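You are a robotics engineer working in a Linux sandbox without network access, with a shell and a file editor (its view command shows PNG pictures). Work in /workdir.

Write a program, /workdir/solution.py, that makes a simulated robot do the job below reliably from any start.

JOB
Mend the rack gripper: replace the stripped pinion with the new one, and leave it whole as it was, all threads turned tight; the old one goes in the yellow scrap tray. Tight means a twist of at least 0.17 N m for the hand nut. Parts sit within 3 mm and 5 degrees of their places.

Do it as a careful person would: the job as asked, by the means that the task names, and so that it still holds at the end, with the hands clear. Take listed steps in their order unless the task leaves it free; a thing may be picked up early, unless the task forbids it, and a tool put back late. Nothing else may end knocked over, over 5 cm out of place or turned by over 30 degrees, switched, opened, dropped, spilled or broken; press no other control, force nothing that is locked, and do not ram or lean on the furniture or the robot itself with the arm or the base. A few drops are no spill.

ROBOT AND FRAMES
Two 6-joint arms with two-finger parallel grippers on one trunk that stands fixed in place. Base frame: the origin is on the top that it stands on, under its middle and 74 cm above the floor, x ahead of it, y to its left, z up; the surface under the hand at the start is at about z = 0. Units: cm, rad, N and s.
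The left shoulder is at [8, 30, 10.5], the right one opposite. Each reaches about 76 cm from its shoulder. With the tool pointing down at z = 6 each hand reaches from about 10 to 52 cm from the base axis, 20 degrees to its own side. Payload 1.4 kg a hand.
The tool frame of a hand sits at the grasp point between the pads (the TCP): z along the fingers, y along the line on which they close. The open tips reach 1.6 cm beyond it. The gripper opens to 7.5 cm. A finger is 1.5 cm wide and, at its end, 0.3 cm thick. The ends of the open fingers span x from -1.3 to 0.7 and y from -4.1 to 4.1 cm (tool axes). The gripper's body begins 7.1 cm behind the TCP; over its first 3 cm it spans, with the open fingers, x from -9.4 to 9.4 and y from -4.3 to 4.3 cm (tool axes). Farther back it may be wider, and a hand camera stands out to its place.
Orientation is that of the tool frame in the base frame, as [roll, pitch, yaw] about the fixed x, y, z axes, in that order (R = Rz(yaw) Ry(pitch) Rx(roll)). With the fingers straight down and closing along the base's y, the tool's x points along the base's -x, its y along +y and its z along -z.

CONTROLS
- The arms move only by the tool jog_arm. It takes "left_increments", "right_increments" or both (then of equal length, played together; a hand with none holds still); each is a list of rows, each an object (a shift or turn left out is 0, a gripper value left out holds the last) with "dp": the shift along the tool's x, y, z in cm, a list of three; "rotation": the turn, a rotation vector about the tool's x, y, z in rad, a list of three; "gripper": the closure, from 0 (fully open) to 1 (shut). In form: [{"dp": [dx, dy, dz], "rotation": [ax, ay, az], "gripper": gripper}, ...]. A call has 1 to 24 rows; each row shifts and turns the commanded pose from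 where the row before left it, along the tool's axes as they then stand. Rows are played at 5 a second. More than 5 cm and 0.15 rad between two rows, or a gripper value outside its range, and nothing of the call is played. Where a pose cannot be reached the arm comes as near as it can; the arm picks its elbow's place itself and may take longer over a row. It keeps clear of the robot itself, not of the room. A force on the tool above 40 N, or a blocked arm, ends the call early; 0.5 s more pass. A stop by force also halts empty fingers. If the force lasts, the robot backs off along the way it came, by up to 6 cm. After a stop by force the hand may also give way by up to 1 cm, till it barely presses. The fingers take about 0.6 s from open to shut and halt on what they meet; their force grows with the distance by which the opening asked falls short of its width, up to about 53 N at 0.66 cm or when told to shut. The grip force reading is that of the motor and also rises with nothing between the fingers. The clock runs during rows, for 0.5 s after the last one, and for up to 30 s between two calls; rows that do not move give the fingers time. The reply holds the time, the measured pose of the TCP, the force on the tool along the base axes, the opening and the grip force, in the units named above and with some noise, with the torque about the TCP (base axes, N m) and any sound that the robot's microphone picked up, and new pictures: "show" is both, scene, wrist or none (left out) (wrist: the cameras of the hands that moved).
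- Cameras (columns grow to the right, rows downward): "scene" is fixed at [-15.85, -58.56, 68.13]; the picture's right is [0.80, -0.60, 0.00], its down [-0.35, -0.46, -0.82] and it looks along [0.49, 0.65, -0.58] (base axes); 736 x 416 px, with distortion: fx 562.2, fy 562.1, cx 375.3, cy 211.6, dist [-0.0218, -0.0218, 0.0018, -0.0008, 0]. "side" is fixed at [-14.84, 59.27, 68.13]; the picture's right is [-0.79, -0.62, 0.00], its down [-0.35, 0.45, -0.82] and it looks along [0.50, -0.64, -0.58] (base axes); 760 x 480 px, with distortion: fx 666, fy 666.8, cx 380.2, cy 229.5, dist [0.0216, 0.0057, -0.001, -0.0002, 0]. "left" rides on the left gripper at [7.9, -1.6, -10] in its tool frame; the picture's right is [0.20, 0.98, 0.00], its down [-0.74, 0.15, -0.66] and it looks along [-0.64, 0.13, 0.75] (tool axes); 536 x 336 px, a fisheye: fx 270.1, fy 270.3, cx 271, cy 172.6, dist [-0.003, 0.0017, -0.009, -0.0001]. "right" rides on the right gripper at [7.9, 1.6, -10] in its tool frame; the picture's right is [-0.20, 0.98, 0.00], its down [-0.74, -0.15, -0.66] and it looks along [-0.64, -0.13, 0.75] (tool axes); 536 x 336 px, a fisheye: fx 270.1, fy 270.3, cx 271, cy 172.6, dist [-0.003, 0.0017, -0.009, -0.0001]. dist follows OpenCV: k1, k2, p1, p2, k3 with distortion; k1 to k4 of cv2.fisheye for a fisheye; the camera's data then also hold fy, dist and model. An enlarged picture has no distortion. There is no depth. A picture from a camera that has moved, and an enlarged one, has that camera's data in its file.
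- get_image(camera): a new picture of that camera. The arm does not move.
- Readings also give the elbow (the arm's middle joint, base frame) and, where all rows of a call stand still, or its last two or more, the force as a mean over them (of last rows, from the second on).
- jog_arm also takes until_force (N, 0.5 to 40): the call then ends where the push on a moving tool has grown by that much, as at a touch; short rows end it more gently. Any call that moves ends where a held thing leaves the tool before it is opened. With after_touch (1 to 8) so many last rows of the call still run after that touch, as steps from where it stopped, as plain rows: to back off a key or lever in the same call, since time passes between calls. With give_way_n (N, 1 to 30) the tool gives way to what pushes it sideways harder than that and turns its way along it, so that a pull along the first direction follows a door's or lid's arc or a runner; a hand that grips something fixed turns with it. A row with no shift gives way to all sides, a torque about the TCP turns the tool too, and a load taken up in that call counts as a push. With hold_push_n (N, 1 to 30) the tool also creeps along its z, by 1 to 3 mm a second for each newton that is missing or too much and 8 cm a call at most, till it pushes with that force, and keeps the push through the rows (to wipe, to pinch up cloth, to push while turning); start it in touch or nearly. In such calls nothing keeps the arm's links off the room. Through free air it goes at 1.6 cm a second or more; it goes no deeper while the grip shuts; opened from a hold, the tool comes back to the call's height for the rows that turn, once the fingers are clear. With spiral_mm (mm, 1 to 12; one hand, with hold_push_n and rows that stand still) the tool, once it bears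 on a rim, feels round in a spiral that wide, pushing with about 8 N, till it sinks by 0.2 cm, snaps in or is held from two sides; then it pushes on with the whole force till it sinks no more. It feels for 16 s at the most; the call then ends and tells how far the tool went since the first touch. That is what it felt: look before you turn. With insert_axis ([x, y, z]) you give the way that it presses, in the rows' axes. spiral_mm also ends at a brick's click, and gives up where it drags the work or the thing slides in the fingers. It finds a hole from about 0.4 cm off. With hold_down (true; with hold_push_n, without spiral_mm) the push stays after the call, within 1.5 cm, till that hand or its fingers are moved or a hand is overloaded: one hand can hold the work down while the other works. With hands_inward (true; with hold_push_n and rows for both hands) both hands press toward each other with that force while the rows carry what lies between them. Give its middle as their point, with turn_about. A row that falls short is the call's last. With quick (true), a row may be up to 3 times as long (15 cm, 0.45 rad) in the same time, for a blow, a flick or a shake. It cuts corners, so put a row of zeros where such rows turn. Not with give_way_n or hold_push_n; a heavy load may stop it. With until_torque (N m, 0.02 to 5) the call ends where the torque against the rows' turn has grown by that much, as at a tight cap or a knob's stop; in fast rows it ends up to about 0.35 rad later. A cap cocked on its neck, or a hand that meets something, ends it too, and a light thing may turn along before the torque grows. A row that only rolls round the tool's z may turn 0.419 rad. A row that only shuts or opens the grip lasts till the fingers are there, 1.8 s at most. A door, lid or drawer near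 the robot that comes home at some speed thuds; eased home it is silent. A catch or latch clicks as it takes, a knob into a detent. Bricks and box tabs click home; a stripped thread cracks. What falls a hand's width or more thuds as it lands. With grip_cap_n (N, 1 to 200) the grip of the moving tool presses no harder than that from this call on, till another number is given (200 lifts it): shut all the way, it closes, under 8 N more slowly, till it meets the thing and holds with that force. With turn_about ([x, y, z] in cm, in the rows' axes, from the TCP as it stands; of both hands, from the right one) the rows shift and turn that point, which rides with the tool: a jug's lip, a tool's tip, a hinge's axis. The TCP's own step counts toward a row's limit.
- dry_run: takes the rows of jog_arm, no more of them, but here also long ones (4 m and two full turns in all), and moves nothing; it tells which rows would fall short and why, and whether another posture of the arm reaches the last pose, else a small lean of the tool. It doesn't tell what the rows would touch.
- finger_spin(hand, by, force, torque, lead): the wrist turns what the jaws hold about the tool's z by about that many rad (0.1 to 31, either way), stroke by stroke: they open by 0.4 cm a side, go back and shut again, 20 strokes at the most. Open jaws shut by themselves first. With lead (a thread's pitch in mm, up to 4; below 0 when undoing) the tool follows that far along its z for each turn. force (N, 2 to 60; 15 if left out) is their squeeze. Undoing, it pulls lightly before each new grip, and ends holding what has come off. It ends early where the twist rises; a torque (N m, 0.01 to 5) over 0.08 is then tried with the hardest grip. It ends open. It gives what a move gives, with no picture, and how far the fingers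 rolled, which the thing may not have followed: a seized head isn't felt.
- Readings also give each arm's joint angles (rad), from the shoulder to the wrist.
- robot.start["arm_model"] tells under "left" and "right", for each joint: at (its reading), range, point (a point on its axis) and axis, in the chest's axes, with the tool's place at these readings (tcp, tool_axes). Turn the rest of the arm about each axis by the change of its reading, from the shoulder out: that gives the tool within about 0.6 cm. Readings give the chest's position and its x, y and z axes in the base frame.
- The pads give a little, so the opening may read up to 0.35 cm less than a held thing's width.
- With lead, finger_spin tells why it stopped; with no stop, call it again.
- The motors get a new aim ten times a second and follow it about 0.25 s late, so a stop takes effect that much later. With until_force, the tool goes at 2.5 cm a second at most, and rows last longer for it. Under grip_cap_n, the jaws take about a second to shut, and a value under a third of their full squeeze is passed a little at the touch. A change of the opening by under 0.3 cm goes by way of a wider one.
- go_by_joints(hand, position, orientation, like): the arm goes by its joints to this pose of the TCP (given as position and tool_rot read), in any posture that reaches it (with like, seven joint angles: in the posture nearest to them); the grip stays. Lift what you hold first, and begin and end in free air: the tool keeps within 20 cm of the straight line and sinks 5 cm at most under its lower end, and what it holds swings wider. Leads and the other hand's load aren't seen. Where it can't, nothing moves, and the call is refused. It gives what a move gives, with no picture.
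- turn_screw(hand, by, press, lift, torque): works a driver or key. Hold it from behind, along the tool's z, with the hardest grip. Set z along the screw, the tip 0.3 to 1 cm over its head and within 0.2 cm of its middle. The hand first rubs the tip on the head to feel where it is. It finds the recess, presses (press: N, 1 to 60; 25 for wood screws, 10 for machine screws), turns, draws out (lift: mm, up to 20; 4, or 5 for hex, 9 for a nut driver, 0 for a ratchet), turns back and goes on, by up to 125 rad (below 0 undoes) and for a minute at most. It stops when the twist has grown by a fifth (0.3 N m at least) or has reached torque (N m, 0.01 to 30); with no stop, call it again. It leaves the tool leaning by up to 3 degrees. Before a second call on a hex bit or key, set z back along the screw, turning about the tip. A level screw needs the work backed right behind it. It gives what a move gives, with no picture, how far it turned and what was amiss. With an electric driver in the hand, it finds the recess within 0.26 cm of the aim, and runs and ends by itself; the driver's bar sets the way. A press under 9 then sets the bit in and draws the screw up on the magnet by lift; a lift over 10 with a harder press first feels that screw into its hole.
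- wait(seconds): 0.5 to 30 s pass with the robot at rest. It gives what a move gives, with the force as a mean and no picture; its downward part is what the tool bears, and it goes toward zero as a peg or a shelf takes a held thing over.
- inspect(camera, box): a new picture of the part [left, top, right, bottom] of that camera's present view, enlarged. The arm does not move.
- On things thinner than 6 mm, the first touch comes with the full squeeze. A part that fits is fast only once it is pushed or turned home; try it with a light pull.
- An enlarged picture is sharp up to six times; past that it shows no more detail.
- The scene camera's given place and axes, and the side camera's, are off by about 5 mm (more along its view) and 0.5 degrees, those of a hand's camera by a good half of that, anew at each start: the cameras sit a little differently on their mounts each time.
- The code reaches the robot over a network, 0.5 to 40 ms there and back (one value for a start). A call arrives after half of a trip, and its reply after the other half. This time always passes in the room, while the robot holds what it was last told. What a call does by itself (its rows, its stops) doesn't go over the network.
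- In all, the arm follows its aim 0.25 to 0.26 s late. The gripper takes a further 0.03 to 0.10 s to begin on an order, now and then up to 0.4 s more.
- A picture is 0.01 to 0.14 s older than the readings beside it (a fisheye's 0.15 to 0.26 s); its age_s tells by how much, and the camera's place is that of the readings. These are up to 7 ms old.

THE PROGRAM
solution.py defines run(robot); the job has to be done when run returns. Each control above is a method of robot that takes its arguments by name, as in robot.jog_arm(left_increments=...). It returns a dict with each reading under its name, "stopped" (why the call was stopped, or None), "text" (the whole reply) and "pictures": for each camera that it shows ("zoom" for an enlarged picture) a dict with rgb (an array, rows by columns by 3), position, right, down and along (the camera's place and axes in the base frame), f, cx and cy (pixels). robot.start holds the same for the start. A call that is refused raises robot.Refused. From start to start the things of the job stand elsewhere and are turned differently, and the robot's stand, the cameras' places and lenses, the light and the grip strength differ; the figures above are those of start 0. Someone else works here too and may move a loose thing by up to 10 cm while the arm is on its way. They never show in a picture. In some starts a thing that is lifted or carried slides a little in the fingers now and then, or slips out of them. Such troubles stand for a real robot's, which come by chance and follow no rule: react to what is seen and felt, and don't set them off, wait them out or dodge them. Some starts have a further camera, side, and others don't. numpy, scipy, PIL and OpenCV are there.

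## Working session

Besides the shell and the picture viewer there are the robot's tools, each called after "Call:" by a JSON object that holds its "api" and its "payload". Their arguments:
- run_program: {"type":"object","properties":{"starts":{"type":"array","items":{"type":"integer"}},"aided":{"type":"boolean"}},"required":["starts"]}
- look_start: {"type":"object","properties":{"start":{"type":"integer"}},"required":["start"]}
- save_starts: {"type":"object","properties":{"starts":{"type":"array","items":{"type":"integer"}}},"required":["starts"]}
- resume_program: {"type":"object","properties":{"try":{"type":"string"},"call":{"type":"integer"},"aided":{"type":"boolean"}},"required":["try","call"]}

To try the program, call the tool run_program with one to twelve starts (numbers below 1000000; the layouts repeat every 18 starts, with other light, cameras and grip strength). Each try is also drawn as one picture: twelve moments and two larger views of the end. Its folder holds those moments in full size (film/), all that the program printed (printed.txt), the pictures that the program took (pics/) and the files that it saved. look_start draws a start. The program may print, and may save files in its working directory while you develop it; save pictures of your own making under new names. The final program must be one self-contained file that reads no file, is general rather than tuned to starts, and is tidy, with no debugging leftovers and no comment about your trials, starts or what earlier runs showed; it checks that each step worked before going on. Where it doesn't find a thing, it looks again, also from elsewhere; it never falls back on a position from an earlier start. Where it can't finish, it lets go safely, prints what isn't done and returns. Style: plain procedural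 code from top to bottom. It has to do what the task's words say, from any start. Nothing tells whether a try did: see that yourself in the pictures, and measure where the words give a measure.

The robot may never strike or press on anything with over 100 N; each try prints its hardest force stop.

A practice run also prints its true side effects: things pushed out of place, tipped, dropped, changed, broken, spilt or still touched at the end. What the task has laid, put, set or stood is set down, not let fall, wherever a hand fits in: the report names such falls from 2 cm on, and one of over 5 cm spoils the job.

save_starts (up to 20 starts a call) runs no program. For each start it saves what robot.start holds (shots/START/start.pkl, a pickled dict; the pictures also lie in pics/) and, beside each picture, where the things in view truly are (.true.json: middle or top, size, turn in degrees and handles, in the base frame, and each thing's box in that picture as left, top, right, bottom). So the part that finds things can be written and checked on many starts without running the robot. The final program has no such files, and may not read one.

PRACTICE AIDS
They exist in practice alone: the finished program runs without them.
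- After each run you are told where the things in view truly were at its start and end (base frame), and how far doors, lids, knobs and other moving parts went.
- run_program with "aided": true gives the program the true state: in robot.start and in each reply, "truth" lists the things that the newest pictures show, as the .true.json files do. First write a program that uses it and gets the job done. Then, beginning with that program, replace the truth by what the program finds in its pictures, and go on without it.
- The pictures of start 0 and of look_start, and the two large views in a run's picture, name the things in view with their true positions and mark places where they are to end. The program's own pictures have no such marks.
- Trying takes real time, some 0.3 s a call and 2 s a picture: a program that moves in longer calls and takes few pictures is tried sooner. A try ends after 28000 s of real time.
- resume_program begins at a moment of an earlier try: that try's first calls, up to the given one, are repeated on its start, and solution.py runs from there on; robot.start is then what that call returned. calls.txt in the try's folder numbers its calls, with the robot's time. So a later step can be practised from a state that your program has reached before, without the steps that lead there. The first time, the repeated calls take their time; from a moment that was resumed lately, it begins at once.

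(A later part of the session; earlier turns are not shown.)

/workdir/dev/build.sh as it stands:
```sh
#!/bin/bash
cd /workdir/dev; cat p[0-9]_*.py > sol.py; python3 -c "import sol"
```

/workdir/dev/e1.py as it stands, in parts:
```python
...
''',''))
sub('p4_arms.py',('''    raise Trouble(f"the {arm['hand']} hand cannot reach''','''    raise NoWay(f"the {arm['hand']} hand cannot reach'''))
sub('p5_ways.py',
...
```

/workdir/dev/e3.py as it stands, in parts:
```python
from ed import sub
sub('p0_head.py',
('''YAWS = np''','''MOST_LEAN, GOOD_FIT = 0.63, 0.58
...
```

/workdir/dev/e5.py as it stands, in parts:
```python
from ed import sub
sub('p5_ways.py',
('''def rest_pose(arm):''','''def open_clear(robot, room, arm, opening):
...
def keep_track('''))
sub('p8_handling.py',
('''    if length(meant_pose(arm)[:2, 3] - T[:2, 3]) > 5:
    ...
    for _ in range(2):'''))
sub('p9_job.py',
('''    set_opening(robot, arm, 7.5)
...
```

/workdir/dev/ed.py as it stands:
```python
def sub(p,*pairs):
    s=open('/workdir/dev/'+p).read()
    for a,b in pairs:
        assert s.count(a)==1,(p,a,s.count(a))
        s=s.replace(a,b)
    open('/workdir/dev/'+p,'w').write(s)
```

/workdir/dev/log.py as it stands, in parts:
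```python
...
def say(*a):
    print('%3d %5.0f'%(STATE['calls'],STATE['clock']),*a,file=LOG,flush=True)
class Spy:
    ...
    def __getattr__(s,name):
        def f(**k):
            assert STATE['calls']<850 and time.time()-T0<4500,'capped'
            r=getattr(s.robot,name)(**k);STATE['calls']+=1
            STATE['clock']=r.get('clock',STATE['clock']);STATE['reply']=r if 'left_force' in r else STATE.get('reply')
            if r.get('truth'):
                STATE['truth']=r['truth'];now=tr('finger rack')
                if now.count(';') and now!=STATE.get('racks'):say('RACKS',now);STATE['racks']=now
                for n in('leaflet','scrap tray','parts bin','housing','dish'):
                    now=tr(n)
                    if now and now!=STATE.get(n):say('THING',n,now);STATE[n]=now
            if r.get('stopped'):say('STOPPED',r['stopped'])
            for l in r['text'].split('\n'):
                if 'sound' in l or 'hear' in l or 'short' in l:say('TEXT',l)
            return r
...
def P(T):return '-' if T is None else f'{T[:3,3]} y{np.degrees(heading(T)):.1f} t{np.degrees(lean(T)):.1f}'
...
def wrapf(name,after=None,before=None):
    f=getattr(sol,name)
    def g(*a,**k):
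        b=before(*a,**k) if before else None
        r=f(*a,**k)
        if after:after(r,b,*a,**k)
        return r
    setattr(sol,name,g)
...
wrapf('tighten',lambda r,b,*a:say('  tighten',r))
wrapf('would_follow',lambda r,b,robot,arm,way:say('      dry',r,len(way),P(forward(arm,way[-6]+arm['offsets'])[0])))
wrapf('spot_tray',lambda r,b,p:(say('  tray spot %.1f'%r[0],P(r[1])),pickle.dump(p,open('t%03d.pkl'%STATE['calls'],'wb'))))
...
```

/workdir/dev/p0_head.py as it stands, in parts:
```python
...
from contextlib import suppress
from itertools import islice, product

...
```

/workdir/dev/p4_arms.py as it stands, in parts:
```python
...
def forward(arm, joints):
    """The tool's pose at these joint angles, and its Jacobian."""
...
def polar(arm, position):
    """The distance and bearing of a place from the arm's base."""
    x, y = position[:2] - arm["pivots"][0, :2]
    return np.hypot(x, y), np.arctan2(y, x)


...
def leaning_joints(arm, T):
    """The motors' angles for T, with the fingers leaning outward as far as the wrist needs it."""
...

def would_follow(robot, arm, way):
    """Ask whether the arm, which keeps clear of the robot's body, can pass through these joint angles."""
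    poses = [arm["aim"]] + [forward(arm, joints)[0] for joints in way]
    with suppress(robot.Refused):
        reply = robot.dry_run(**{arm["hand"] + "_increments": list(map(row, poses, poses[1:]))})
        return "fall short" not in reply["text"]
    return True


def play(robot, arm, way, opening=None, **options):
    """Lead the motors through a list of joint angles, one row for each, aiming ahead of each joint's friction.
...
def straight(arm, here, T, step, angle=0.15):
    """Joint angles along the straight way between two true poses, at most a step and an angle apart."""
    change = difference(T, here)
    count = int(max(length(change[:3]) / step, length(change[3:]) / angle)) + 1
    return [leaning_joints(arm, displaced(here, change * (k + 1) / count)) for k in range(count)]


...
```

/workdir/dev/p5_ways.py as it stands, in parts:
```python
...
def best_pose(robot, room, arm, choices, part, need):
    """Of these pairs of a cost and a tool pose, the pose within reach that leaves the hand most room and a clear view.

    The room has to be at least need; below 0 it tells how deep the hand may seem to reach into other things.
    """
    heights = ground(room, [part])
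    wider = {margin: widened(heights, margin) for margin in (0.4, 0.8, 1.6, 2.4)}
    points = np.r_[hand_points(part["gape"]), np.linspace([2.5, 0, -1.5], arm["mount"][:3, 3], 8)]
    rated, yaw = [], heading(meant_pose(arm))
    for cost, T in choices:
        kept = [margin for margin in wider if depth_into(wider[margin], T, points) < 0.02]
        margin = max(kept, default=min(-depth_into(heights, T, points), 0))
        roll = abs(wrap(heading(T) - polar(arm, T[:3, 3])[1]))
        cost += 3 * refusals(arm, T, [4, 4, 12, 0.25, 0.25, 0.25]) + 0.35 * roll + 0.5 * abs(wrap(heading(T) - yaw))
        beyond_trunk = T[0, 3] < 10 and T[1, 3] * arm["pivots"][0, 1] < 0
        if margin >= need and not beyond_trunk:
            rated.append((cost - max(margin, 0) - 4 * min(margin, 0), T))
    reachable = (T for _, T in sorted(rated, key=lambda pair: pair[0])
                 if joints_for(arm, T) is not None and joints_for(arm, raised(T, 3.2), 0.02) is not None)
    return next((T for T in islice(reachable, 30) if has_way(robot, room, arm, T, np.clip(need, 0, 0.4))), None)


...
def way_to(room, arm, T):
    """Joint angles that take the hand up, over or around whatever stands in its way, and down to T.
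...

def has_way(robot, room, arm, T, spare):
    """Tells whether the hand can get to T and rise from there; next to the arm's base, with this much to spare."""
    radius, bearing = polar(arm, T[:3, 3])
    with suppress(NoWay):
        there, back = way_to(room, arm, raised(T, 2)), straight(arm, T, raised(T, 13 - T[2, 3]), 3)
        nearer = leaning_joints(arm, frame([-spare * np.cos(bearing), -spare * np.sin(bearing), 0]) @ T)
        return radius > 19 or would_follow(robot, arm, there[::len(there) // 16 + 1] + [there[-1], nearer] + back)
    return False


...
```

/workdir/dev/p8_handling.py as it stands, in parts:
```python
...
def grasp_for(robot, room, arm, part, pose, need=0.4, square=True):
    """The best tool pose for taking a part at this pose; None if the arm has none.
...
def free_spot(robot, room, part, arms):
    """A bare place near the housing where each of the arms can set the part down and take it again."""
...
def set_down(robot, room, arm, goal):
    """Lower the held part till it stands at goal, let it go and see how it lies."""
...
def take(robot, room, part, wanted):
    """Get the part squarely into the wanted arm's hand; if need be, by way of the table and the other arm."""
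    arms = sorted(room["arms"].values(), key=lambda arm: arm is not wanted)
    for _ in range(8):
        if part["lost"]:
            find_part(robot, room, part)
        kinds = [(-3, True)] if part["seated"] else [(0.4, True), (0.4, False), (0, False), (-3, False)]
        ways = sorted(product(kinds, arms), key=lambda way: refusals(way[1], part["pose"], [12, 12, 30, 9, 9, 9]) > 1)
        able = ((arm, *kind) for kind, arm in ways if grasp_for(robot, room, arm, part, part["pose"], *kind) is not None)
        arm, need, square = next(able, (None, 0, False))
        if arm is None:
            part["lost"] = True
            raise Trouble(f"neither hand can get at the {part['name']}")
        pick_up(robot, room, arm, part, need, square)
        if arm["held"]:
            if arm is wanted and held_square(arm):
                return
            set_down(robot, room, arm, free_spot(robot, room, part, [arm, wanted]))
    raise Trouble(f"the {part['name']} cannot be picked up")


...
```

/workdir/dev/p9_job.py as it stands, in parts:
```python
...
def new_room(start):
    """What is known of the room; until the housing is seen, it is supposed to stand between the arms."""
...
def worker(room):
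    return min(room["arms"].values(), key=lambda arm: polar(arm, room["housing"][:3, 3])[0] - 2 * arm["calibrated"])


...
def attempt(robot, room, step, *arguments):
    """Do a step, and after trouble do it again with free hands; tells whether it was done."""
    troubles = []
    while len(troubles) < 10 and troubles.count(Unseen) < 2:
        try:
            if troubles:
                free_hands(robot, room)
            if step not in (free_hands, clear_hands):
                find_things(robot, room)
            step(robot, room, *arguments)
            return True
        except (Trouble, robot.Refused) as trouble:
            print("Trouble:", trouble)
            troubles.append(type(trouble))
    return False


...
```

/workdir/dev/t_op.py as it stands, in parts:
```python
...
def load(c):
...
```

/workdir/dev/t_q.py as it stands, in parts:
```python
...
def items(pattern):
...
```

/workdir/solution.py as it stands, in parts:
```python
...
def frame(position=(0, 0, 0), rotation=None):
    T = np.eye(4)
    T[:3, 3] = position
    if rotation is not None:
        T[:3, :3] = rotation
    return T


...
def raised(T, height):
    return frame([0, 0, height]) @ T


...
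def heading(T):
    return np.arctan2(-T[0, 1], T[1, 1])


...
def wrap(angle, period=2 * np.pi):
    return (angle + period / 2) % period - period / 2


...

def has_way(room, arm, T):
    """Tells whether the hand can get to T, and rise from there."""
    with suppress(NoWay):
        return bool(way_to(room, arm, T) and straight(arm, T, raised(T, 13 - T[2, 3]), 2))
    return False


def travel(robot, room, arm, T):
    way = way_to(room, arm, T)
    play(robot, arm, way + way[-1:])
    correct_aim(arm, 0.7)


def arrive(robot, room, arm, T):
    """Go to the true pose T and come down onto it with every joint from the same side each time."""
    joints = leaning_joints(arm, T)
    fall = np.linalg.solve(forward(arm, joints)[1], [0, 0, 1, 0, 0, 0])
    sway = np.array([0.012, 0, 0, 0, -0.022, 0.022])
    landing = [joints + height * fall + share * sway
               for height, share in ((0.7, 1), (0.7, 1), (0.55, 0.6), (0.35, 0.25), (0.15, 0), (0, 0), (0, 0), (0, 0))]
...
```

```bash
cd /workdir/dev && python3 - <<'EOF'
from ed import sub
sub('p8_handling.py',
('''        able = ((arm, *kind) for kind, arm in ways if grasp_for(robot, room, arm, part, part["pose"], *kind) is not None)
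''','''        able = ((arm, *kind) for kind, arm in ways
                if grasp_for(robot, room, arm, part, part["pose"], *kind) is not None)
'''))
sub('p9_job.py',
('''    troubles = []
    while len(troubles)''','''    troubles = []
    for arm in room["arms"].values():
        arm["refused"] = []
    while len(troubles)'''))
EOF
bash build.sh; awk 'length>120{print FILENAME": "FNR": "$0}' p[0-9]*.py
cat > drive_take.py <<'EOF'
import sys; sys.path.insert(0,'/workdir/dev')
from log import *
def run(robot):
    robot=Spy(robot)
    try:
        room=sol.new_room(robot.start)
        near,far,cover,old,new=room['parts']
        sol.attempt(robot,room,sol.survey)
        def step(robot,room,part):
            arm=sol.worker(room)
            sol.take(robot,room,part,arm)
            sol.set_down(robot,room,arm,sol.free_spot(robot,room,part,[arm]))
        print(sol.attempt(robot,room,step,new))
    except Exception:traceback.print_exc(file=sys.stdout)
EOF
cp drive_take.py ../solution.py; cd ..; for r in runs/026_*; do echo $r $(wc -l < $r/calls.txt); done; ls shots | head -40 | tr '\n' ' '; python3 - <<'EOF'
import json,glob,numpy as np
for s in range(18):
    seen={}
    for f in glob.glob(f'/workdir/shots/{s}/**/*.true.json',recursive=True):
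        j=json.load(open(f))
        for t in (j if isinstance(j,list) else j.get('things',[])):
            if 'centre' in t and t['name'] in('new pinion','scrap tray','gripper housing'):seen[t['name']]=t['centre']
    print(s,{k:(v[:2],round(min(np.hypot(v[0]-6,v[1]-y) for y in(30,-30)),1)) for k,v in seen.items()})
EOF
```

```text
runs/026_start100 377
runs/026_start101 322
runs/026_start102 330
runs/026_start103 367
runs/026_start104 381
runs/026_start105 533
runs/026_start106 385
runs/026_start107 386
runs/026_start108 352
runs/026_start109 327
runs/026_start110 336
runs/026_start111 543
0 1 10 11 12 13 14 15 16 17 2 3 4 5 6 7 8 9 0 {'new pinion': ([31.1, 22.9], np.float64(26.1)), 'scrap tray': ([40.2, -21.9], np.float64(35.1)), 'gripper housing': ([29.0, 5.0], np.float64(34.0))}
1 {'new pinion': ([35.0, -2.5], np.float64(40.0)), 'scrap tray': ([30.2, -26.9], np.float64(24.4)), 'gripper housing': ([24.0, -5.0], np.float64(30.8))}
2 {'new pinion': ([18.5, 20.0], np.float64(16.0)), 'gripper housing': ([29.0, 5.0], np.float64(34.0)), 'scrap tray': ([16.7, -17.2], np.float64(16.7))}
3 {'new pinion': ([0.7, 19.0], np.float64(12.2)), 'scrap tray': ([18.4, -20.3], np.float64(15.7)), 'gripper housing': ([24.0, 0.0], np.float64(35.0))}
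4 {'new pinion': ([33.2, 19.6], np.float64(29.1)), 'scrap tray': ([21.6, -21.1], np.float64(18.0)), 'gripper housing': ([29.0, 5.0], np.float64(34.0))}
5 {'new pinion': ([14.3, 14.0], np.float64(18.0)), 'scrap tray': ([23.6, -35.0], np.float64(18.3)), 'gripper housing': ([24.0, -5.0], np.float64(30.8))}
6 {'new pinion': ([26.7, 33.3], np.float64(21.0)), 'gripper housing': ([29.0, 15.0], np.float64(27.5)), 'scrap tray': ([16.8, -7.8], np.float64(24.7))}
7 {'new pinion': ([29.7, 20.4], np.float64(25.6)), 'scrap tray': ([31.3, -25.7], np.float64(25.7)), 'gripper housing': ([29.0, 5.0], np.float64(34.0))}
8 {'new pinion': ([29.6, 24.4], np.float64(24.3)), 'scrap tray': ([27.7, -24.8], np.float64(22.3)), 'gripper housing': ([29.0, 5.0], np.float64(34.0))}
9 {'new pinion': ([17.3, 0.5], np.float64(31.6)), 'gripper housing': ([29.0, -15.0], np.float64(27.5)), 'scrap tray': ([17.5, -39.6], np.float64(15.0))}
10 {'new pinion': ([30.2, 21.1], np.float64(25.8)), 'scrap tray': ([21.6, -21.4], np.float64(17.8)), 'gripper housing': ([29.0, 5.0], np.float64(34.0))}
11 {'new pinion': ([28.7, -4.9], np.float64(33.8)), 'scrap tray': ([32.1, -17.1], np.float64(29.1)), 'gripper housing': ([29.0, 10.0], np.float64(30.5))}
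12 {'new pinion': ([39.1, 16.2], np.float64(35.9)), 'scrap tray': ([26.2, -14.4], np.float64(25.5)), 'gripper housing': ([29.0, 5.0], np.float64(34.0))}
13 {'new pinion': ([29.1, 23.7], np.float64(23.9)), 'scrap tray': ([18.9, -17.3], np.float64(18.1)), 'gripper housing': ([29.0, 5.0], np.float64(34.0))}
14 {'new pinion': ([13.8, 10.0], np.float64(21.5)), 'gripper housing': ([29.0, 10.0], np.float64(30.5)), 'scrap tray': ([24.0, -15.8], np.float64(22.9))}
15 {'new pinion': ([10.5, 3.8], np.float64(26.6)), 'gripper housing': ([24.0, 5.0], np.float64(30.8)), 'scrap tray': ([15.7, -12.6], np.float64(19.9))}
16 {'new pinion': ([36.8, 10.1], np.float64(36.7)), 'scrap tray': ([38.4, -30.8], np.float64(32.4)), 'gripper housing': ([29.0, -5.0], np.float64(34.0))}
17 {'new pinion': ([8.9, 0.6], np.float64(29.5)), 'gripper housing': ([24.0, 10.0], np.float64(26.9)), 'scrap tray': ([20.9, -12.0], np.float64(23.4))}
```

Call:
{"api": "run_program", "payload": {"starts": [111,21,110], "aided": true}}

```text
start 111: the program ran to its end; ended at 199 s after 720 calls; force stops 0; side effects: none; picture: runs/030_start111/film.png
truly, at the start (base frame, cm): finger rack middle [24.7, 1.8, 7.0], turned -90.0 degrees; finger rack middle [23.3, -1.8, 7.0], turned 90.0 degrees; new pinion middle [0.7, 19.0, 1.2], turned 170.0 degrees; gear cover middle [24.0, 0.0, 5.6], turned -90.0 degrees; hand nut middle [20.7, 0.0, 6.6], turned -90.0 degrees; hand nut middle [27.3, 0.0, 6.6], turned -90.0 degrees; stripped pinion middle [24.0, 0.0, 5.3], turned -90.0 degrees; yellow scrap tray top [18.4, -20.3, 0.4], turned -79.0 degrees; scrap tray middle [18.4, -20.3, 1.5], turned -79.0 degrees; leaflet middle [46.1, -11.8, 13.3], turned -90.0 degrees; steel parts dish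 middle [58.0, 50.0, 2.1], turned -90.0 degrees; gripper housing middle [24.0, 0.0, 3.6], turned -90.0 degrees; parts bin middle [57.0, -52.0, 6.3], turned -94.0 degrees
truly, at the end (base frame, cm): finger rack middle [24.7, 1.8, 7.0], turned -90.0 degrees; finger rack middle [23.3, -1.8, 7.0], turned 90.0 degrees; new pinion middle [0.7, 19.0, 1.2], turned 170.0 degrees; gear cover middle [24.0, 0.0, 5.6], turned -90.0 degrees; hand nut middle [20.7, 0.0, 6.6], turned -90.0 degrees; hand nut middle [27.3, 0.0, 6.6], turned -90.0 degrees; stripped pinion middle [24.0, 0.0, 5.3], turned -90.0 degrees; yellow scrap tray top [18.4, -20.3, 0.4], turned -79.0 degrees; gripper housing middle [24.0, 0.0, 3.6], turned -90.0 degrees; scrap tray middle [18.4, -20.3, 1.5], turned -79.0 degrees; leaflet middle [46.1, -11.8, 13.3], turned -90.0 degrees; steel parts dish middle [58.0, 50.0, 2.1], turned -90.0 degrees
Trouble: neither hand can get at the new pinion
Trouble: neither hand can get at the new pinion
Trouble: neither hand can get at the new pinion
Trouble: neither hand can get at the new pinion
Trouble: neither hand can get at the new pinion
Trouble: neither hand can get at the new pinion
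Trouble: neither hand can get at the new pinion
Trouble: neither hand can get at the new pinion
Trouble: neither hand can get at the new pinion
Trouble: neither hand can get at the new pinion
False

start 21: the program ran to its end; ended at 81 s after 65 calls; force stops 0; side effects: none; picture: runs/030_start21/film.png
truly, at the start (base frame, cm): finger rack middle [24.7, 1.8, 7.0], turned -90.0 degrees; finger rack middle [23.3, -1.8, 7.0], turned 90.0 degrees; new pinion middle [0.7, 19.0, 1.2], turned 170.0 degrees; gear cover middle [24.0, 0.0, 5.6], turned -90.0 degrees; hand nut middle [20.7, 0.0, 6.6], turned -90.0 degrees; hand nut middle [27.3, 0.0, 6.6], turned -90.0 degrees; stripped pinion middle [24.0, 0.0, 5.3], turned -90.0 degrees; yellow scrap tray top [18.4, -20.3, 0.4], turned -79.0 degrees; scrap tray middle [18.4, -20.3, 1.5], turned -79.0 degrees; leaflet middle [46.1, -11.8, 13.3], turned -90.0 degrees; steel parts dish middle [58.0, 50.0, 2.1], turned -90.0 degrees; gripper housing middle [24.0, 0.0, 3.6], turned -90.0 degrees; parts bin middle [57.0, -52.0, 6.3], turned -94.0 degrees
truly, at the end (base frame, cm): finger rack middle [24.7, 1.8, 7.0], turned -90.0 degrees; finger rack middle [23.3, -1.8, 7.0], turned 90.0 degrees; new pinion middle [14.5, 0.3, 1.2], turned 140.0 degrees; gear cover middle [24.0, 0.0, 5.6], turned -90.0 degrees; hand nut middle [20.7, 0.0, 6.6], turned -90.0 degrees; hand nut middle [27.3, 0.0, 6.6], turned -90.0 degrees; stripped pinion middle [24.0, 0.0, 5.3], turned -90.0 degrees; yellow scrap tray top [18.4, -20.3, 0.4], turned -79.0 degrees; gripper housing middle [24.0, 0.0, 3.6], turned -90.0 degrees; scrap tray middle [18.4, -20.3, 1.5], turned -79.0 degrees; leaflet middle [46.1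, -11.8, 13.3], turned -90.0 degrees; parts bin middle [57.0, -52.0, 6.3], turned -94.0 degrees
True

start 110: the program ran to its end; ended at 73 s after 49 calls; force stops 0; side effects: none; picture: runs/030_start110/film.png
truly, at the start (base frame, cm): finger rack middle [29.7, 6.8, 7.0], turned -90.0 degrees; finger rack middle [28.3, 3.2, 7.0], turned 90.0 degrees; new pinion middle [18.5, 20.0, 1.2], turned -143.0 degrees; gear cover middle [29.0, 5.0, 5.6], turned -90.0 degrees; hand nut middle [25.7, 5.0, 6.6], turned -90.0 degrees; hand nut middle [32.3, 5.0, 6.6], turned -90.0 degrees; stripped pinion middle [29.0, 5.0, 5.3], turned -90.0 degrees; yellow scrap tray top [16.7, -17.2, 0.4], turned -67.0 degrees; gripper housing middle [29.0, 5.0, 3.6], turned -90.0 degrees; scrap tray middle [16.7, -17.2, 1.5], turned -67.0 degrees; parts bin middle [62.0, -47.0, 6.3], turned -94.0 degrees; leaflet middle [51.1, -1.7, 13.3], turned -93.0 degrees; steel parts dish middle [63.0, 55.0, 2.1], turned -90.0 degrees
truly, at the end (base frame, cm): finger rack middle [29.7, 6.8, 7.0], turned -90.0 degrees; finger rack middle [28.3, 3.2, 7.0], turned 90.0 degrees; new pinion middle [19.5, 4.4, 1.2], turned -141.0 degrees; gear cover middle [29.0, 5.0, 5.6], turned -90.0 degrees; hand nut middle [25.7, 5.0, 6.6], turned -90.0 degrees; hand nut middle [32.3, 5.0, 6.6], turned -90.0 degrees; stripped pinion middle [29.0, 5.0, 5.3], turned -90.0 degrees; yellow scrap tray top [16.7, -17.2, 0.4], turned -67.0 degrees; gripper housing middle [29.0, 5.0, 3.6], turned -90.0 degrees; scrap tray middle [16.7, -17.2, 1.5], turned -67.0 degrees; leaflet middle [51.1, -1.7, 13.3], turned -93.0 degrees; parts bin middle [62.0, -47.0, 6.3], turned -94.0 degrees
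True
```

```bash
cd /workdir && cp dev/old/v26/sol.py solution.py; for s in 111 21 110; do echo == $s; awk '/===== survey/{f=1} f' runs/030_start$s/log.txt | grep -v " joints " | cut -c1-150 | head -48; done
```

```text
== 111
 23    34 ===== survey  real 58
 24    34 TEXT left hand would fall short: row 6, 7, 8, 9, 10, 11, 12, 13, 14, 15, 16, 17, 18, 19, 20 (row 6: the arm would meet the other arm; short 
 24    34       dry False 20 [ 2.33 18.12  4.9 ] y-22.5 t180.0
 25    34 TEXT left hand would fall short: row 6, 7, 8, 9, 10, 11, 12, 13, 14, 15, 16, 17, 18, 19, 20, 21 (row 6: the arm would meet the other arm; sh
 25    34       dry False 21 [ 2.33 18.12  4.9 ] y-48.2 t180.0
 26    34 TEXT left hand would fall short: row 7, 8, 9, 10, 11, 12, 13, 14, 15, 16, 17, 18, 19, 20 (row 7: the arm would meet the other arm; short by 
 26    34       dry False 20 [ 2.33 18.12  4.9 ] y157.5 t180.0
 27    34 TEXT left hand would fall short: row 7, 8, 9, 10, 11, 12, 13, 14, 15, 16, 17, 18, 19, 20 (row 7: the arm would meet the other arm; short by 
 27    34       dry False 20 [ 2.33 18.12  4.9 ] y-176.8 t180.0
 28    34 TEXT left hand would fall short: row 6, 7, 8, 9, 10, 11, 12, 13, 14, 15, 16, 17, 18, 19, 20 (row 6: the arm would meet the other arm; short 
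 28    34       dry False 20 [ 2.33 18.12  4.9 ] y-22.5 t180.0
 29    34 TEXT left hand would fall short: row 6, 7, 8, 9, 10, 11, 12, 13, 14, 15, 16, 17, 18, 19, 20, 21 (row 6: the arm would meet the other arm; sh
 29    34       dry False 21 [ 2.33 18.12  4.9 ] y-48.2 t180.0
 30    34 TEXT left hand would fall short: row 6, 7, 8, 9, 10, 11, 12, 13, 14, 15, 16, 17, 18, 19, 20 (row 6: the arm would meet the other arm; short 
 30    34       dry False 20 [ 2.17 18.18  4.89] y-22.5 t171.0
 31    34 TEXT left hand would fall short: row 9, 10, 11, 12, 13, 14, 15, 16, 17, 18, 19, 20 (row 9: the arm would meet the other arm; short by 1.8 cm
 31    34       dry False 20 [ 2.44 18.    4.89] y-48.2 t171.0
 32    34 TEXT left hand would fall short: row 7, 8, 9, 10, 11, 12, 13, 14, 15, 16, 17, 18, 19, 20 (row 7: the arm would meet the other arm; short by 
 32    34       dry False 20 [ 2.33 18.12  4.9 ] y157.5 t180.0
 33    34 TEXT left hand would fall short: row 6, 7, 8, 9, 10, 11, 12, 13, 14, 15, 16, 17, 18, 19, 20 (row 6: the arm would meet the other arm; short 
 33    34       dry False 20 [ 2.48 18.06  4.89] y-22.5 t171.0
 34    34 TEXT left hand would fall short: row 6, 7, 8, 9, 10, 11, 12, 13, 14, 15, 16, 17, 18, 19, 20 (row 6: the arm would meet the other arm; short 
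 34    34       dry False 20 [ 2.63 18.    4.85] y-22.5 t162.0
 35    34 TEXT left hand would fall short: row 9, 10, 11, 12, 13, 14, 15, 16, 17, 18, 19, 20 (row 9: the arm would meet the other arm; short by 1.1 cm
 35    34       dry False 20 [ 2.54 17.88  4.85] y-48.2 t162.0
 36    34 TEXT left hand would fall short: row 7, 8, 9, 10, 11, 12, 13, 14, 15, 16, 17, 18, 19, 20 (row 7: the arm would meet the other arm; short by 
 36    34       dry False 20 [ 2.33 18.12  4.9 ] y-176.8 t180.0
 37    34 TEXT left hand would fall short: row 6, 7, 8, 9, 10, 11, 12, 13, 14, 15, 16, 17, 18, 19, 20, 21 (row 6: the arm would meet the other arm; sh
 37    34       dry False 21 [ 2.48 18.06  4.89] y157.5 t171.0
 38    34 TEXT left hand would fall short: row 6, 7, 8, 9, 10, 11, 12, 13, 14, 15, 16, 17, 18, 19, 20 (row 6: the arm would meet the other arm; short 
 38    34       dry False 20 [ 2.16 18.11  4.89] y-176.8 t171.0
 39    34 TEXT left hand would fall short: row 6, 7, 8, 9, 10, 11, 12, 13, 15, 20 (row 6: the arm would meet the other arm; short by 4.3 cm and 0.07 r
 39    34       dry False 20 [ 2.22 18.24  4.89] y-48.2 t171.0
 40    34 TEXT left hand would fall short: row 6, 7, 8, 9, 10, 11, 12, 13, 14, 15, 16, 17, 18, 19, 20 (row 6: the arm would meet the other arm; short 
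 40    34       dry False 20 [ 2.03 18.24  4.85] y-22.5 t162.0
 41    34 TEXT left hand would fall short: row 10, 11, 12, 13, 14, 15, 16, 17, 18, 19, 20 (row 10: the arm would meet the other arm; short by 0.8 cm a
 41    34       dry False 20 [ 2.77 17.94  4.79] y-22.5 t153.0
 42    34 TEXT left hand would fall short: row 9, 10, 11, 12, 13, 14, 15, 16, 17, 18, 19, 20 (row 9: the arm would meet the other arm; short by 3.2 cm
 42    34       dry False 20 [ 2.64 17.76  4.79] y-48.2 t153.0
 43    34 TEXT left hand would fall short: row 7, 8, 9, 10, 11, 12, 13, 14, 15, 16, 17, 18, 19, 20 (row 7: the arm would meet the other arm; short by 
 43    34       dry False 20 [ 2.17 18.18  4.89] y157.5 t171.0
 44    34 TEXT left hand would fall short: row 5, 6, 7, 8, 9, 10, 11, 12, 13, 14, 15, 16, 17, 18, 19, 20, 21 (row 5: the arm would meet the other arm;
 44    34       dry False 21 [ 2.49 18.13  4.89] y-176.8 t171.0
 45    34 TEXT left hand would fall short: row 5, 6, 7, 8, 9, 10, 11, 12, 13, 14, 15, 16, 17, 18, 19, 20 (row 5: the arm would meet the other arm; sho
 45    34       dry False 20 [ 2.   18.1   4.85] y-176.8 t162.0
 46    34 TEXT left hand would fall short: row 6, 7, 8, 9, 10, 11, 12 (row 6: the arm would meet the other arm; short by 3.7 cm and 0.07 rad; another 
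 46    34       dry False 20 [ 2.11 18.36  4.85] y-48.2 t162.0
 47    34 TEXT left hand would fall short: row 6, 7, 8, 9, 10, 11, 12, 13, 14, 15, 16, 17, 18, 19, 20 (row 6: the arm would meet the other arm; short 
== 21
 24    35 ===== survey  real 60
 25    35 TEXT left hand would fall short: row 15, 16, 18 (row 15: the arm would meet the robot's body; short by 0.6 cm and 0.017 rad; another posture
 25    35       dry False 22 [ 0.46 19.11  4.9 ] y-48.6 t180.0
 26    35 TEXT left hand would fall short: row 11, 12, 13, 14 (row 11: the arm would meet the robot's body; short by 1.0 cm and 0.017 rad; another pos
 26    35       dry False 17 [ 0.46 19.11  4.9 ] y-22.9 t180.0
 27    35 TEXT left hand would fall short: row 18 (row 18: the arm would meet the robot's body; short by 1.1 cm and 0.0 rad; another posture of the ar
 27    35       dry False 22 [ 0.46 19.11  4.9 ] y157.1 t180.0
 28    35 TEXT left hand would fall short: row 15, 16, 18 (row 15: the arm would meet the robot's body; short by 0.6 cm and 0.017 rad; another posture
 28    35       dry False 22 [ 0.46 19.11  4.9 ] y-48.6 t180.0
 29    35 TEXT left hand would fall short: row 11, 12, 13, 14 (row 11: the arm would meet the robot's body; short by 1.0 cm and 0.017 rad; another pos
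 29    35       dry False 17 [ 0.46 19.11  4.9 ] y-22.9 t180.0
 30    35 TEXT left hand would fall short: row 15, 16, 17, 21 (row 15: the arm would meet the robot's body; short by 0.5 cm and 0.017 rad; another pos
 30    35       dry False 21 [ 0.57 18.98  4.89] y-48.6 t171.0
 31    35 TEXT left hand would fall short: row 15, 16, 18 (row 15: the arm would meet the robot's body; short by 0.4 cm and 0.017 rad; another posture
 31    35       dry False 22 [ 0.35 19.23  4.89] y-48.6 t171.0
 32    35 TEXT left hand would fall short: row 18 (row 18: the arm would meet the robot's body; short by 1.1 cm and 0.0 rad; another posture of the ar
 32    35       dry False 22 [ 0.46 19.11  4.9 ] y157.1 t180.0
 33    35 TEXT left hand would fall short: row 11, 12, 13, 14, 15 (row 11: the arm would meet the robot's body; short by 1.0 cm and 0.035 rad; another
 33    35       dry False 17 [ 0.61 19.04  4.89] y-22.9 t171.0
 34    35 TEXT left hand would fall short: row 15, 16, 17, 18, 19 (row 15: the arm would meet the robot's body; short by 0.4 cm and 0.017 rad; another
 34    35       dry False 22 [ 0.31 19.17  4.89] y-22.9 t171.0
 35    35 TEXT left hand would fall short: row 12, 13, 14 (row 12: the arm would meet the robot's body; short by 3.0 cm and 0.0 rad; another posture o
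 35    35       dry False 17 [ 0.68 18.86  4.85] y-48.6 t162.0
 36    35       dry True 17 [ 0.31 19.17  4.89] y157.1 t171.0
 36    35 pick_up left new pinion 0.4 False
 38    41       dry True 22 [ 0.46 19.11  4.9 ] y-48.6 t180.0
 39    41       dry True 22 [ 0.46 19.11  4.9 ] y-48.6 t180.0
 41    50     arrive left [ 0.46 19.11  6.2 ] y-48.6 t180.0 err [-0.22 -0.21  0.25 -0.43  0.27  0.1 ]
 42    50   sight left new pinion True q0.89 c1.00 [-0.44 18.61  0.22] y3.5 t0.0 true [0.7, 19.0, 1.2] y170 t0
 43    50       dry True 7 [-0.44 18.61  5.12] y-48.0 t180.0
 44    53     arrive left [-0.44 18.61  4.92] y-48.0 t180.0 err [ 0.11  0.01 -0.04  0.5  -0.1  -0.03]
 45    53   sight left new pinion True q0.89 c1.00 [-0.48 18.59  0.25] y3.5 t0.0 true [0.7, 19.0, 1.2] y170 t0
 46    56     arrive left [-0.48 18.59  4.95] y-48.0 t180.0 err [ 0.11  0.15  0.06  0.27 -0.22  0.02]
 47    56   sight left new pinion True q0.86 c1.00 [-0.47 18.56  0.26] y3.4 t0.0 true [0.7, 19.0, 1.2] y170 t0
 48    58     arrive left [-0.47 18.56  4.96] y-48.0 t180.0 err [-0.12 -0.14 -0.02 -0.33  0.02  0.24]
 49    58   sight left new pinion True q0.92 c1.00 [-0.48 18.56  0.25] y3.5 t0.0 true [0.7, 19.0, 1.2] y170 t0
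 50    60     glide left [-0.48 18.56  3.15] y-48.0 t180.0 err [ 0.01 -0.37  0.1  -0.72  0.26 -0.1 ] F[-0.8, -0.9, 2.1] Mz0.0 o2.81 g0.0
 52    62     glide left [-0.48 18.56  3.95] y-48.0 t180.0 err [ 0.21  0.2  -0.16 -0.17  0.03  0.02] F[-0.5, 0.1, -2.0] Mz0.01 o1.48 g38.2
 52    62 spot new pinion [13.2 -0.   0. ] y0.3 t0.0
 54    70     travel left [13.28 -0.25  5.57] y-77.0 t179.1 err [ 0.13  0.05 -0.07 -0.09  0.03 -0.15]
 55    70   hold True q0.86 [ 0.04 -0.03  0.    1.72  0.3   1.46] [13.28  0.08  2.52] y-27.1 t1.8 true [14.5, 0.3, 3.7] y140 t1
 56    72     glide left [13.28 -0.25  4.97] y-77.0 t179.1 err [ 0.08  0.01 -0.03 -0.09  0.03 -0.27] F[0.1, 0.1, 0.8] Mz0.02 o1.46 g38.0
 57    73     glide left [13.28 -0.25  4.47] y-77.0 t179.1 err [ 0.05  0.06 -0.1   0.02  0.05 -0.27] F[-0.1, -0.7, 1.4] Mz0.0 o1.46 g38.2
 58    74     glide left [13.28 -0.25  3.97] y-77.0 t179.1 err [ 0.03 -0.01  0.01 -0.09  0.03 -0.27] F[-0.3, -0.2, 0.2] Mz0.02 o1.46 g37.9
 59    75     glide left [13.28 -0.25  3.47] y-77.0 t179.1 err [ 0.04  0.02 -0.    0.02  0.05 -0.27] F[-0.8, -0.3, 0.8] Mz0.04 o1.46 g38.3
 60    76     glide left [13.28 -0.25  2.97] y-77.0 t179.1 err [ 0.02 -0.01  0.07 -0.09  0.03 -0.27] F[0.5, 0.4, 2.7] Mz-0.03 o1.46 g37.9
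 61    77     glide left [13.28 -0.25  2.47] y-77.0 t179.1 err [ 0.02 -0.02  0.55 -0.09  0.03 -0.27] F[0.0, -0.8, 5.0] Mz0.04 o1.46 g37.5
 62    78     glide left [13.28 -0.25  2.98] y-77.0 t179.1 err [ 0.04  0.03  0.11  0.02  0.05 -0.27] F[1.2, 0.2, -1.0] Mz-0.01 o1.46 g37.5
== 110
 25    41 ===== survey  real 69
 26    41       dry True 21 [19.16 20.88  4.9 ] y-79.3 t180.0
 26    41 pick_up left new pinion 0.4 True
 28    44       dry True 21 [19.16 20.88  4.9 ] y-79.3 t180.0
 29    44       dry True 21 [19.16 20.88  4.9 ] y-79.3 t180.0
 30    49     arrive left [19.16 20.88  6.2 ] y-79.3 t180.0 err [-0.02 -0.12  0.03 -0.48  0.06  0.13]
 31    49   sight left new pinion True q0.92 c1.00 [18.01 20.5   0.08] y-0.2 t0.0 true [18.5, 20.0, 1.2] y-143 t0
 32    49       dry True 13 [18.01 20.5   4.98] y-103.1 t180.0
 33    53     arrive left [18.01 20.5   4.78] y-103.1 t180.0 err [-0.06  0.01  0.05  0.05 -0.2  -0.03]
 34    53   sight left new pinion True q0.93 c1.00 [18.01 20.49  0.11] y-0.2 t0.0 true [18.5, 20.0, 1.2] y-143 t0
 35    55     glide left [18.01 20.49  3.01] y-103.1 t180.0 err [ 0.03  0.01 -0.05  0.02 -0.31 -0.03] F[-1.3, 0.0, 0.7] Mz0.03 o2.85 g0.1
 37    58     glide left [18.01 20.49  3.81] y-103.1 t180.0 err [-0.07  0.33 -0.2   0.39  0.04  0.01] F[0.2, 0.1, -0.5] Mz-0.01 o1.47 g41.8
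 37    58 spot new pinion [19.2  4.8  0. ] y1.6 t0.0
 38    62     travel left [19.22  4.91  5.38] y-101.3 t179.8 err [-0.12 -0.12  0.13 -0.1  -0.07 -0.15]
 39    62   hold True q0.78 [ 0.01 -0.    0.02  0.43  0.55 -0.03] [19.08  4.69  2.71] y1.5 t0.6 true [19.5, 4.4, 3.8] y-141 t0
 40    64     glide left [19.22  4.91  4.78] y-101.3 t179.8 err [-0.06  0.03 -0.05  0.01 -0.09  0.13] F[0.3, 0.1, 1.0] Mz-0.02 o1.47 g41.7
 41    65     glide left [19.22  4.91  4.28] y-101.3 t179.8 err [-0.04 -0.07 -0.15 -0.1  -0.07  0.14] F[-0.6, -0.3, 0.6] Mz0.0 o1.47 g41.9
 42    66     glide left [19.22  4.91  3.78] y-101.3 t179.8 err [-0.08 -0.01 -0.17  0.03  0.02  0.13] F[0.2, 0.6, 0.9] Mz-0.04 o1.47 g41.8
 43    67     glide left [19.22  4.91  3.28] y-101.3 t179.8 err [-0.07  0.02 -0.11  0.03  0.02  0.13] F[0.1, -0.7, 1.4] Mz-0.04 o1.47 g42.5
 44    68     glide left [19.22  4.91  2.78] y-101.3 t179.8 err [-0.04 -0.02  0.12  0.01 -0.09  0.13] F[0.3, -0.9, 4.6] Mz-0.01 o1.47 g42.1
 45    69     glide left [19.22  4.91  2.28] y-101.3 t179.8 err [-0.06 -0.03  0.6   0.01 -0.1   0.13] F[0.9, -1.2, 8.9] Mz-0.07 o1.47 g41.4
 46    70     glide left [19.22  4.91  2.83] y-101.3 t179.8 err [-0.06 -0.03  0.12  0.01 -0.1   0.13] F[-0.6, -1.8, 0.9] Mz0.02 o1.47 g41.9
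 48    73     glide left [19.22  4.91  4.96] y-101.3 t179.8 err [-0.19  0.34 -0.56  0.52  0.11  0.12] F[-0.5, -0.3, -1.0] Mz0.01 o2.78 g0.0
 49    73   sight left new pinion True q0.88 c1.00 [19.14  4.84  0.17] y1.9 t0.0 true [19.5, 4.4, 1.2] y-141 t0
 49    73 ===== step new pinion real 102
```

```bash
cd /workdir/dev && python3 - <<'EOF'
from ed import sub
sub('p0_head.py',("from itertools import islice, product","from itertools import chain, islice, product"))
sub('p4_arms.py',
('''def would_follow(robot, arm, way):
    """Ask whether the arm, which keeps clear of the robot's body, can pass through these joint angles."""
    poses = [arm["aim"]] + [forward(arm, joints)[0] for joints in way]
    with suppress(robot.Refused):
        reply = robot.dry_run(**{arm["hand"] + "_increments": list(map(row, poses, poses[1:]))})
        return "fall short" not in reply["text"]
    return True


''',''))
sub('p5_ways.py',
('''    return next((T for T in islice(reachable, 30) if has_way(robot, room, arm, T, np.clip(need, 0, 0.4))), None)''',
 '''    possible = (T for T in islice(reachable, 10) if has_way(room, arm, raised(T, 2)))
    best = next(possible, None)
    if best is None or polar(arm, best[:3, 3])[0] > 19:
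        return best
    return next((T for T in chain([best], possible) if clear_of_body(robot, room, arm, T)), best)'''),
('''def has_way(robot, room, arm, T, spare):
    """Tells whether the hand can get to T and rise from there; next to the arm's base, with this much to spare."""
    radius, bearing = polar(arm, T[:3, 3])
    with suppress(NoWay):
        there, back = way_to(room, arm, raised(T, 2)), straight(arm, T, raised(T, 13 - T[2, 3]), 3)
        nearer = leaning_joints(arm, frame([-spare * np.cos(bearing), -spare * np.sin(bearing), 0]) @ T)
        return radius > 19 or would_follow(robot, arm, there[::len(there) // 16 + 1] + [there[-1], nearer] + back)
    return False
''','''def has_way(room, arm, T):
    """Tells whether the hand can get to T, and rise from there."""
    with suppress(NoWay):
        return bool(way_to(room, arm, T) and straight(arm, T, raised(T, 13 - T[2, 3]), 2))
    return False


def clear_of_body(robot, room, arm, T):
    """Ask whether the robot's own body lets the hand get to T, a little nearer to the arm's base, and up again."""
    bearing = polar(arm, T[:3, 3])[1]
    nearer = frame([-0.4 * np.cos(bearing), -0.4 * np.sin(bearing), 0]) @ T
    with suppress(NoWay, robot.Refused):
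        there, back = way_to(room, arm, raised(T, 2)), straight(arm, T, raised(T, 13 - T[2, 3]), 3)
        way = there[::len(there) // 16 + 1] + [there[-1], leaning_joints(arm, nearer)] + back
        poses = [arm["aim"]] + [forward(arm, joints)[0] for joints in way]
        reply = robot.dry_run(**{arm["hand"] + "_increments": list(map(row, poses, poses[1:]))})
        return "fall short" not in reply["text"]
    return False
'''))
sub('log.py',("wrapf('would_follow',lambda r,b,robot,arm,way:say('      dry',r,len(way),P(forward(arm,way[-6]+arm['offsets'])[0])))","wrapf('clear_of_body',lambda r,b,robot,room,arm,T:say('      dry',r,P(T),'r %.1f roll %.2f'%(polar(arm,T[:3,3])[0],wrap(heading(T)-polar(arm,T[:3,3])[1]))))"),
("say('TEXT',l)","say('TEXT',l[:60],l[l.find('('):][:90])"))
EOF
bash build.sh; awk 'length>120{print FILENAME": "FNR": "$0}' p[0-9]*.py; cp drive_take.py ../solution.py
```

```text
(no output)
```

Call:
{"api": "run_program", "payload": {"starts": [111,21,3,39], "aided": true}}

```text
start 111: the program ran to its end; ended at 166 s after 126 calls; force stops 0; side effects: none; picture: runs/031_start111/film.png
truly, at the start (base frame, cm): finger rack middle [24.7, 1.8, 7.0], turned -90.0 degrees; finger rack middle [23.3, -1.8, 7.0], turned 90.0 degrees; new pinion middle [0.7, 19.0, 1.2], turned 170.0 degrees; gear cover middle [24.0, 0.0, 5.6], turned -90.0 degrees; hand nut middle [20.7, 0.0, 6.6], turned -90.0 degrees; hand nut middle [27.3, 0.0, 6.6], turned -90.0 degrees; stripped pinion middle [24.0, 0.0, 5.3], turned -90.0 degrees; yellow scrap tray top [18.4, -20.3, 0.4], turned -79.0 degrees; scrap tray middle [18.4, -20.3, 1.5], turned -79.0 degrees; leaflet middle [46.1, -11.8, 13.3], turned -90.0 degrees; steel parts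 dish middle [58.0, 50.0, 2.1], turned -90.0 degrees; gripper housing middle [24.0, 0.0, 3.6], turned -90.0 degrees; parts bin middle [57.0, -52.0, 6.3], turned -94.0 degrees
truly, at the end (base frame, cm): finger rack middle [24.7, 1.8, 7.0], turned -90.0 degrees; finger rack middle [23.3, -1.8, 7.0], turned 90.0 degrees; new pinion middle [14.6, -0.2, 1.2], turned -116.0 degrees; gear cover middle [24.0, 0.0, 5.6], turned -90.0 degrees; hand nut middle [20.7, 0.0, 6.6], turned -90.0 degrees; hand nut middle [27.3, 0.0, 6.6], turned -90.0 degrees; stripped pinion middle [24.0, 0.0, 5.3], turned -90.0 degrees; yellow scrap tray top [18.4, -20.3, 0.4], turned -79.0 degrees; gripper housing middle [24.0, 0.0, 3.6], turned -90.0 degrees; scrap tray middle [18.4, -20.3, 1.5], turned -79.0 degrees; leaflet middle [46.1, -11.8, 13.3], turned -90.0 degrees; steel parts dish middle [58.0, 50.0, 2.1], turned -90.0 degrees
Trouble: the left arm did not get there: out of reach
Trouble: the left arm did not get there: out of reach
True

start 21: the program ran to its end; ended at 77 s after 54 calls; force stops 0; side effects: none; picture: runs/031_start21/film.png
truly, at the start (base frame, cm): finger rack middle [24.7, 1.8, 7.0], turned -90.0 degrees; finger rack middle [23.3, -1.8, 7.0], turned 90.0 degrees; new pinion middle [0.7, 19.0, 1.2], turned 170.0 degrees; gear cover middle [24.0, 0.0, 5.6], turned -90.0 degrees; hand nut middle [20.7, 0.0, 6.6], turned -90.0 degrees; hand nut middle [27.3, 0.0, 6.6], turned -90.0 degrees; stripped pinion middle [24.0, 0.0, 5.3], turned -90.0 degrees; yellow scrap tray top [18.4, -20.3, 0.4], turned -79.0 degrees; scrap tray middle [18.4, -20.3, 1.5], turned -79.0 degrees; leaflet middle [46.1, -11.8, 13.3], turned -90.0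 degrees; steel parts dish middle [58.0, 50.0, 2.1], turned -90.0 degrees; gripper housing middle [24.0, 0.0, 3.6], turned -90.0 degrees; parts bin middle [57.0, -52.0, 6.3], turned -94.0 degrees
truly, at the end (base frame, cm): finger rack middle [24.7, 1.8, 7.0], turned -90.0 degrees; finger rack middle [23.3, -1.8, 7.0], turned 90.0 degrees; new pinion middle [14.5, 0.4, 1.2], turned 140.0 degrees; gear cover middle [24.0, 0.0, 5.6], turned -90.0 degrees; hand nut middle [20.7, 0.0, 6.6], turned -90.0 degrees; hand nut middle [27.3, 0.0, 6.6], turned -90.0 degrees; stripped pinion middle [24.0, 0.0, 5.3], turned -90.0 degrees; yellow scrap tray top [18.4, -20.3, 0.4], turned -79.0 degrees; gripper housing middle [24.0, 0.0, 3.6], turned -90.0 degrees; scrap tray middle [18.4, -20.3, 1.5], turned -79.0 degrees; leaflet middle [46.1, -11.8, 13.3], turned -90.0 degrees; parts bin middle [57.0, -52.0, 6.3], turned -94.0 degrees
True

start 3: the program ran to its end; ended at 123 s after 81 calls; force stops 0; side effects: none; picture: runs/031_start3/film.png
truly, at the start (base frame, cm): finger rack middle [24.7, 1.8, 7.0], turned -90.0 degrees; finger rack middle [23.3, -1.8, 7.0], turned 90.0 degrees; new pinion middle [0.7, 19.0, 1.2], turned 170.0 degrees; gear cover middle [24.0, 0.0, 5.6], turned -90.0 degrees; hand nut middle [20.7, 0.0, 6.6], turned -90.0 degrees; hand nut middle [27.3, 0.0, 6.6], turned -90.0 degrees; stripped pinion middle [24.0, 0.0, 5.3], turned -90.0 degrees; yellow scrap tray top [18.4, -20.3, 0.4], turned -79.0 degrees; scrap tray middle [18.4, -20.3, 1.5], turned -79.0 degrees; leaflet middle [46.1, -11.8, 13.3], turned -90.0 degrees; steel parts dish middle [58.0, 50.0, 2.1], turned -90.0 degrees; gripper housing middle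 [24.0, 0.0, 3.6], turned -90.0 degrees; parts bin middle [57.0, -52.0, 6.3], turned -94.0 degrees
truly, at the end (base frame, cm): finger rack middle [24.7, 1.8, 7.0], turned -90.0 degrees; finger rack middle [23.3, -1.8, 7.0], turned 90.0 degrees; new pinion middle [14.5, 0.2, 1.2], turned 143.0 degrees; gear cover middle [24.0, 0.0, 5.6], turned -90.0 degrees; hand nut middle [20.7, 0.0, 6.6], turned -90.0 degrees; hand nut middle [27.3, 0.0, 6.6], turned -90.0 degrees; stripped pinion middle [24.0, 0.0, 5.3], turned -90.0 degrees; yellow scrap tray top [18.4, -20.3, 0.4], turned -79.0 degrees; gripper housing middle [24.0, 0.0, 3.6], turned -90.0 degrees; scrap tray middle [18.4, -20.3, 1.5], turned -79.0 degrees; leaflet middle [46.1, -11.8, 13.3], turned -90.0 degrees; steel parts dish middle [58.0, 50.0, 2.1], turned -90.0 degrees
True

start 39: the program ran to its end; ended at 82 s after 58 calls; force stops 0; side effects: none; picture: runs/031_start39/film.png
truly, at the start (base frame, cm): finger rack middle [24.7, 1.8, 7.0], turned -90.0 degrees; finger rack middle [23.3, -1.8, 7.0], turned 90.0 degrees; new pinion middle [0.7, 19.0, 1.2], turned 170.0 degrees; gear cover middle [24.0, 0.0, 5.6], turned -90.0 degrees; hand nut middle [20.7, 0.0, 6.6], turned -90.0 degrees; hand nut middle [27.3, 0.0, 6.6], turned -90.0 degrees; stripped pinion middle [24.0, 0.0, 5.3], turned -90.0 degrees; yellow scrap tray top [18.4, -20.3, 0.4], turned -79.0 degrees; scrap tray middle [18.4, -20.3, 1.5], turned -79.0 degrees; leaflet middle [46.1, -11.8, 13.3], turned -90.0 degrees; steel parts dish middle [58.0, 50.0, 2.1], turned -90.0 degrees; gripper housing middle [24.0, 0.0, 3.6], turned -90.0 degrees; parts bin middle [57.0, -52.0, 6.3], turned -94.0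 degrees
truly, at the end (base frame, cm): finger rack middle [24.7, 1.8, 7.0], turned -90.0 degrees; finger rack middle [23.3, -1.8, 7.0], turned 90.0 degrees; new pinion middle [14.7, 10.1, 1.2], turned -166.0 degrees; gear cover middle [24.0, 0.0, 5.6], turned -90.0 degrees; hand nut middle [20.7, 0.0, 6.6], turned -90.0 degrees; hand nut middle [27.3, 0.0, 6.6], turned -90.0 degrees; stripped pinion middle [24.0, 0.0, 5.3], turned -90.0 degrees; yellow scrap tray top [18.4, -20.3, 0.4], turned -79.0 degrees; gripper housing middle [24.0, 0.0, 3.6], turned -90.0 degrees; scrap tray middle [18.4, -20.3, 1.5], turned -79.0 degrees; leaflet middle [46.1, -11.8, 13.3], turned -90.0 degrees; parts bin middle [57.0, -52.0, 6.3], turned -94.0 degrees
True
```

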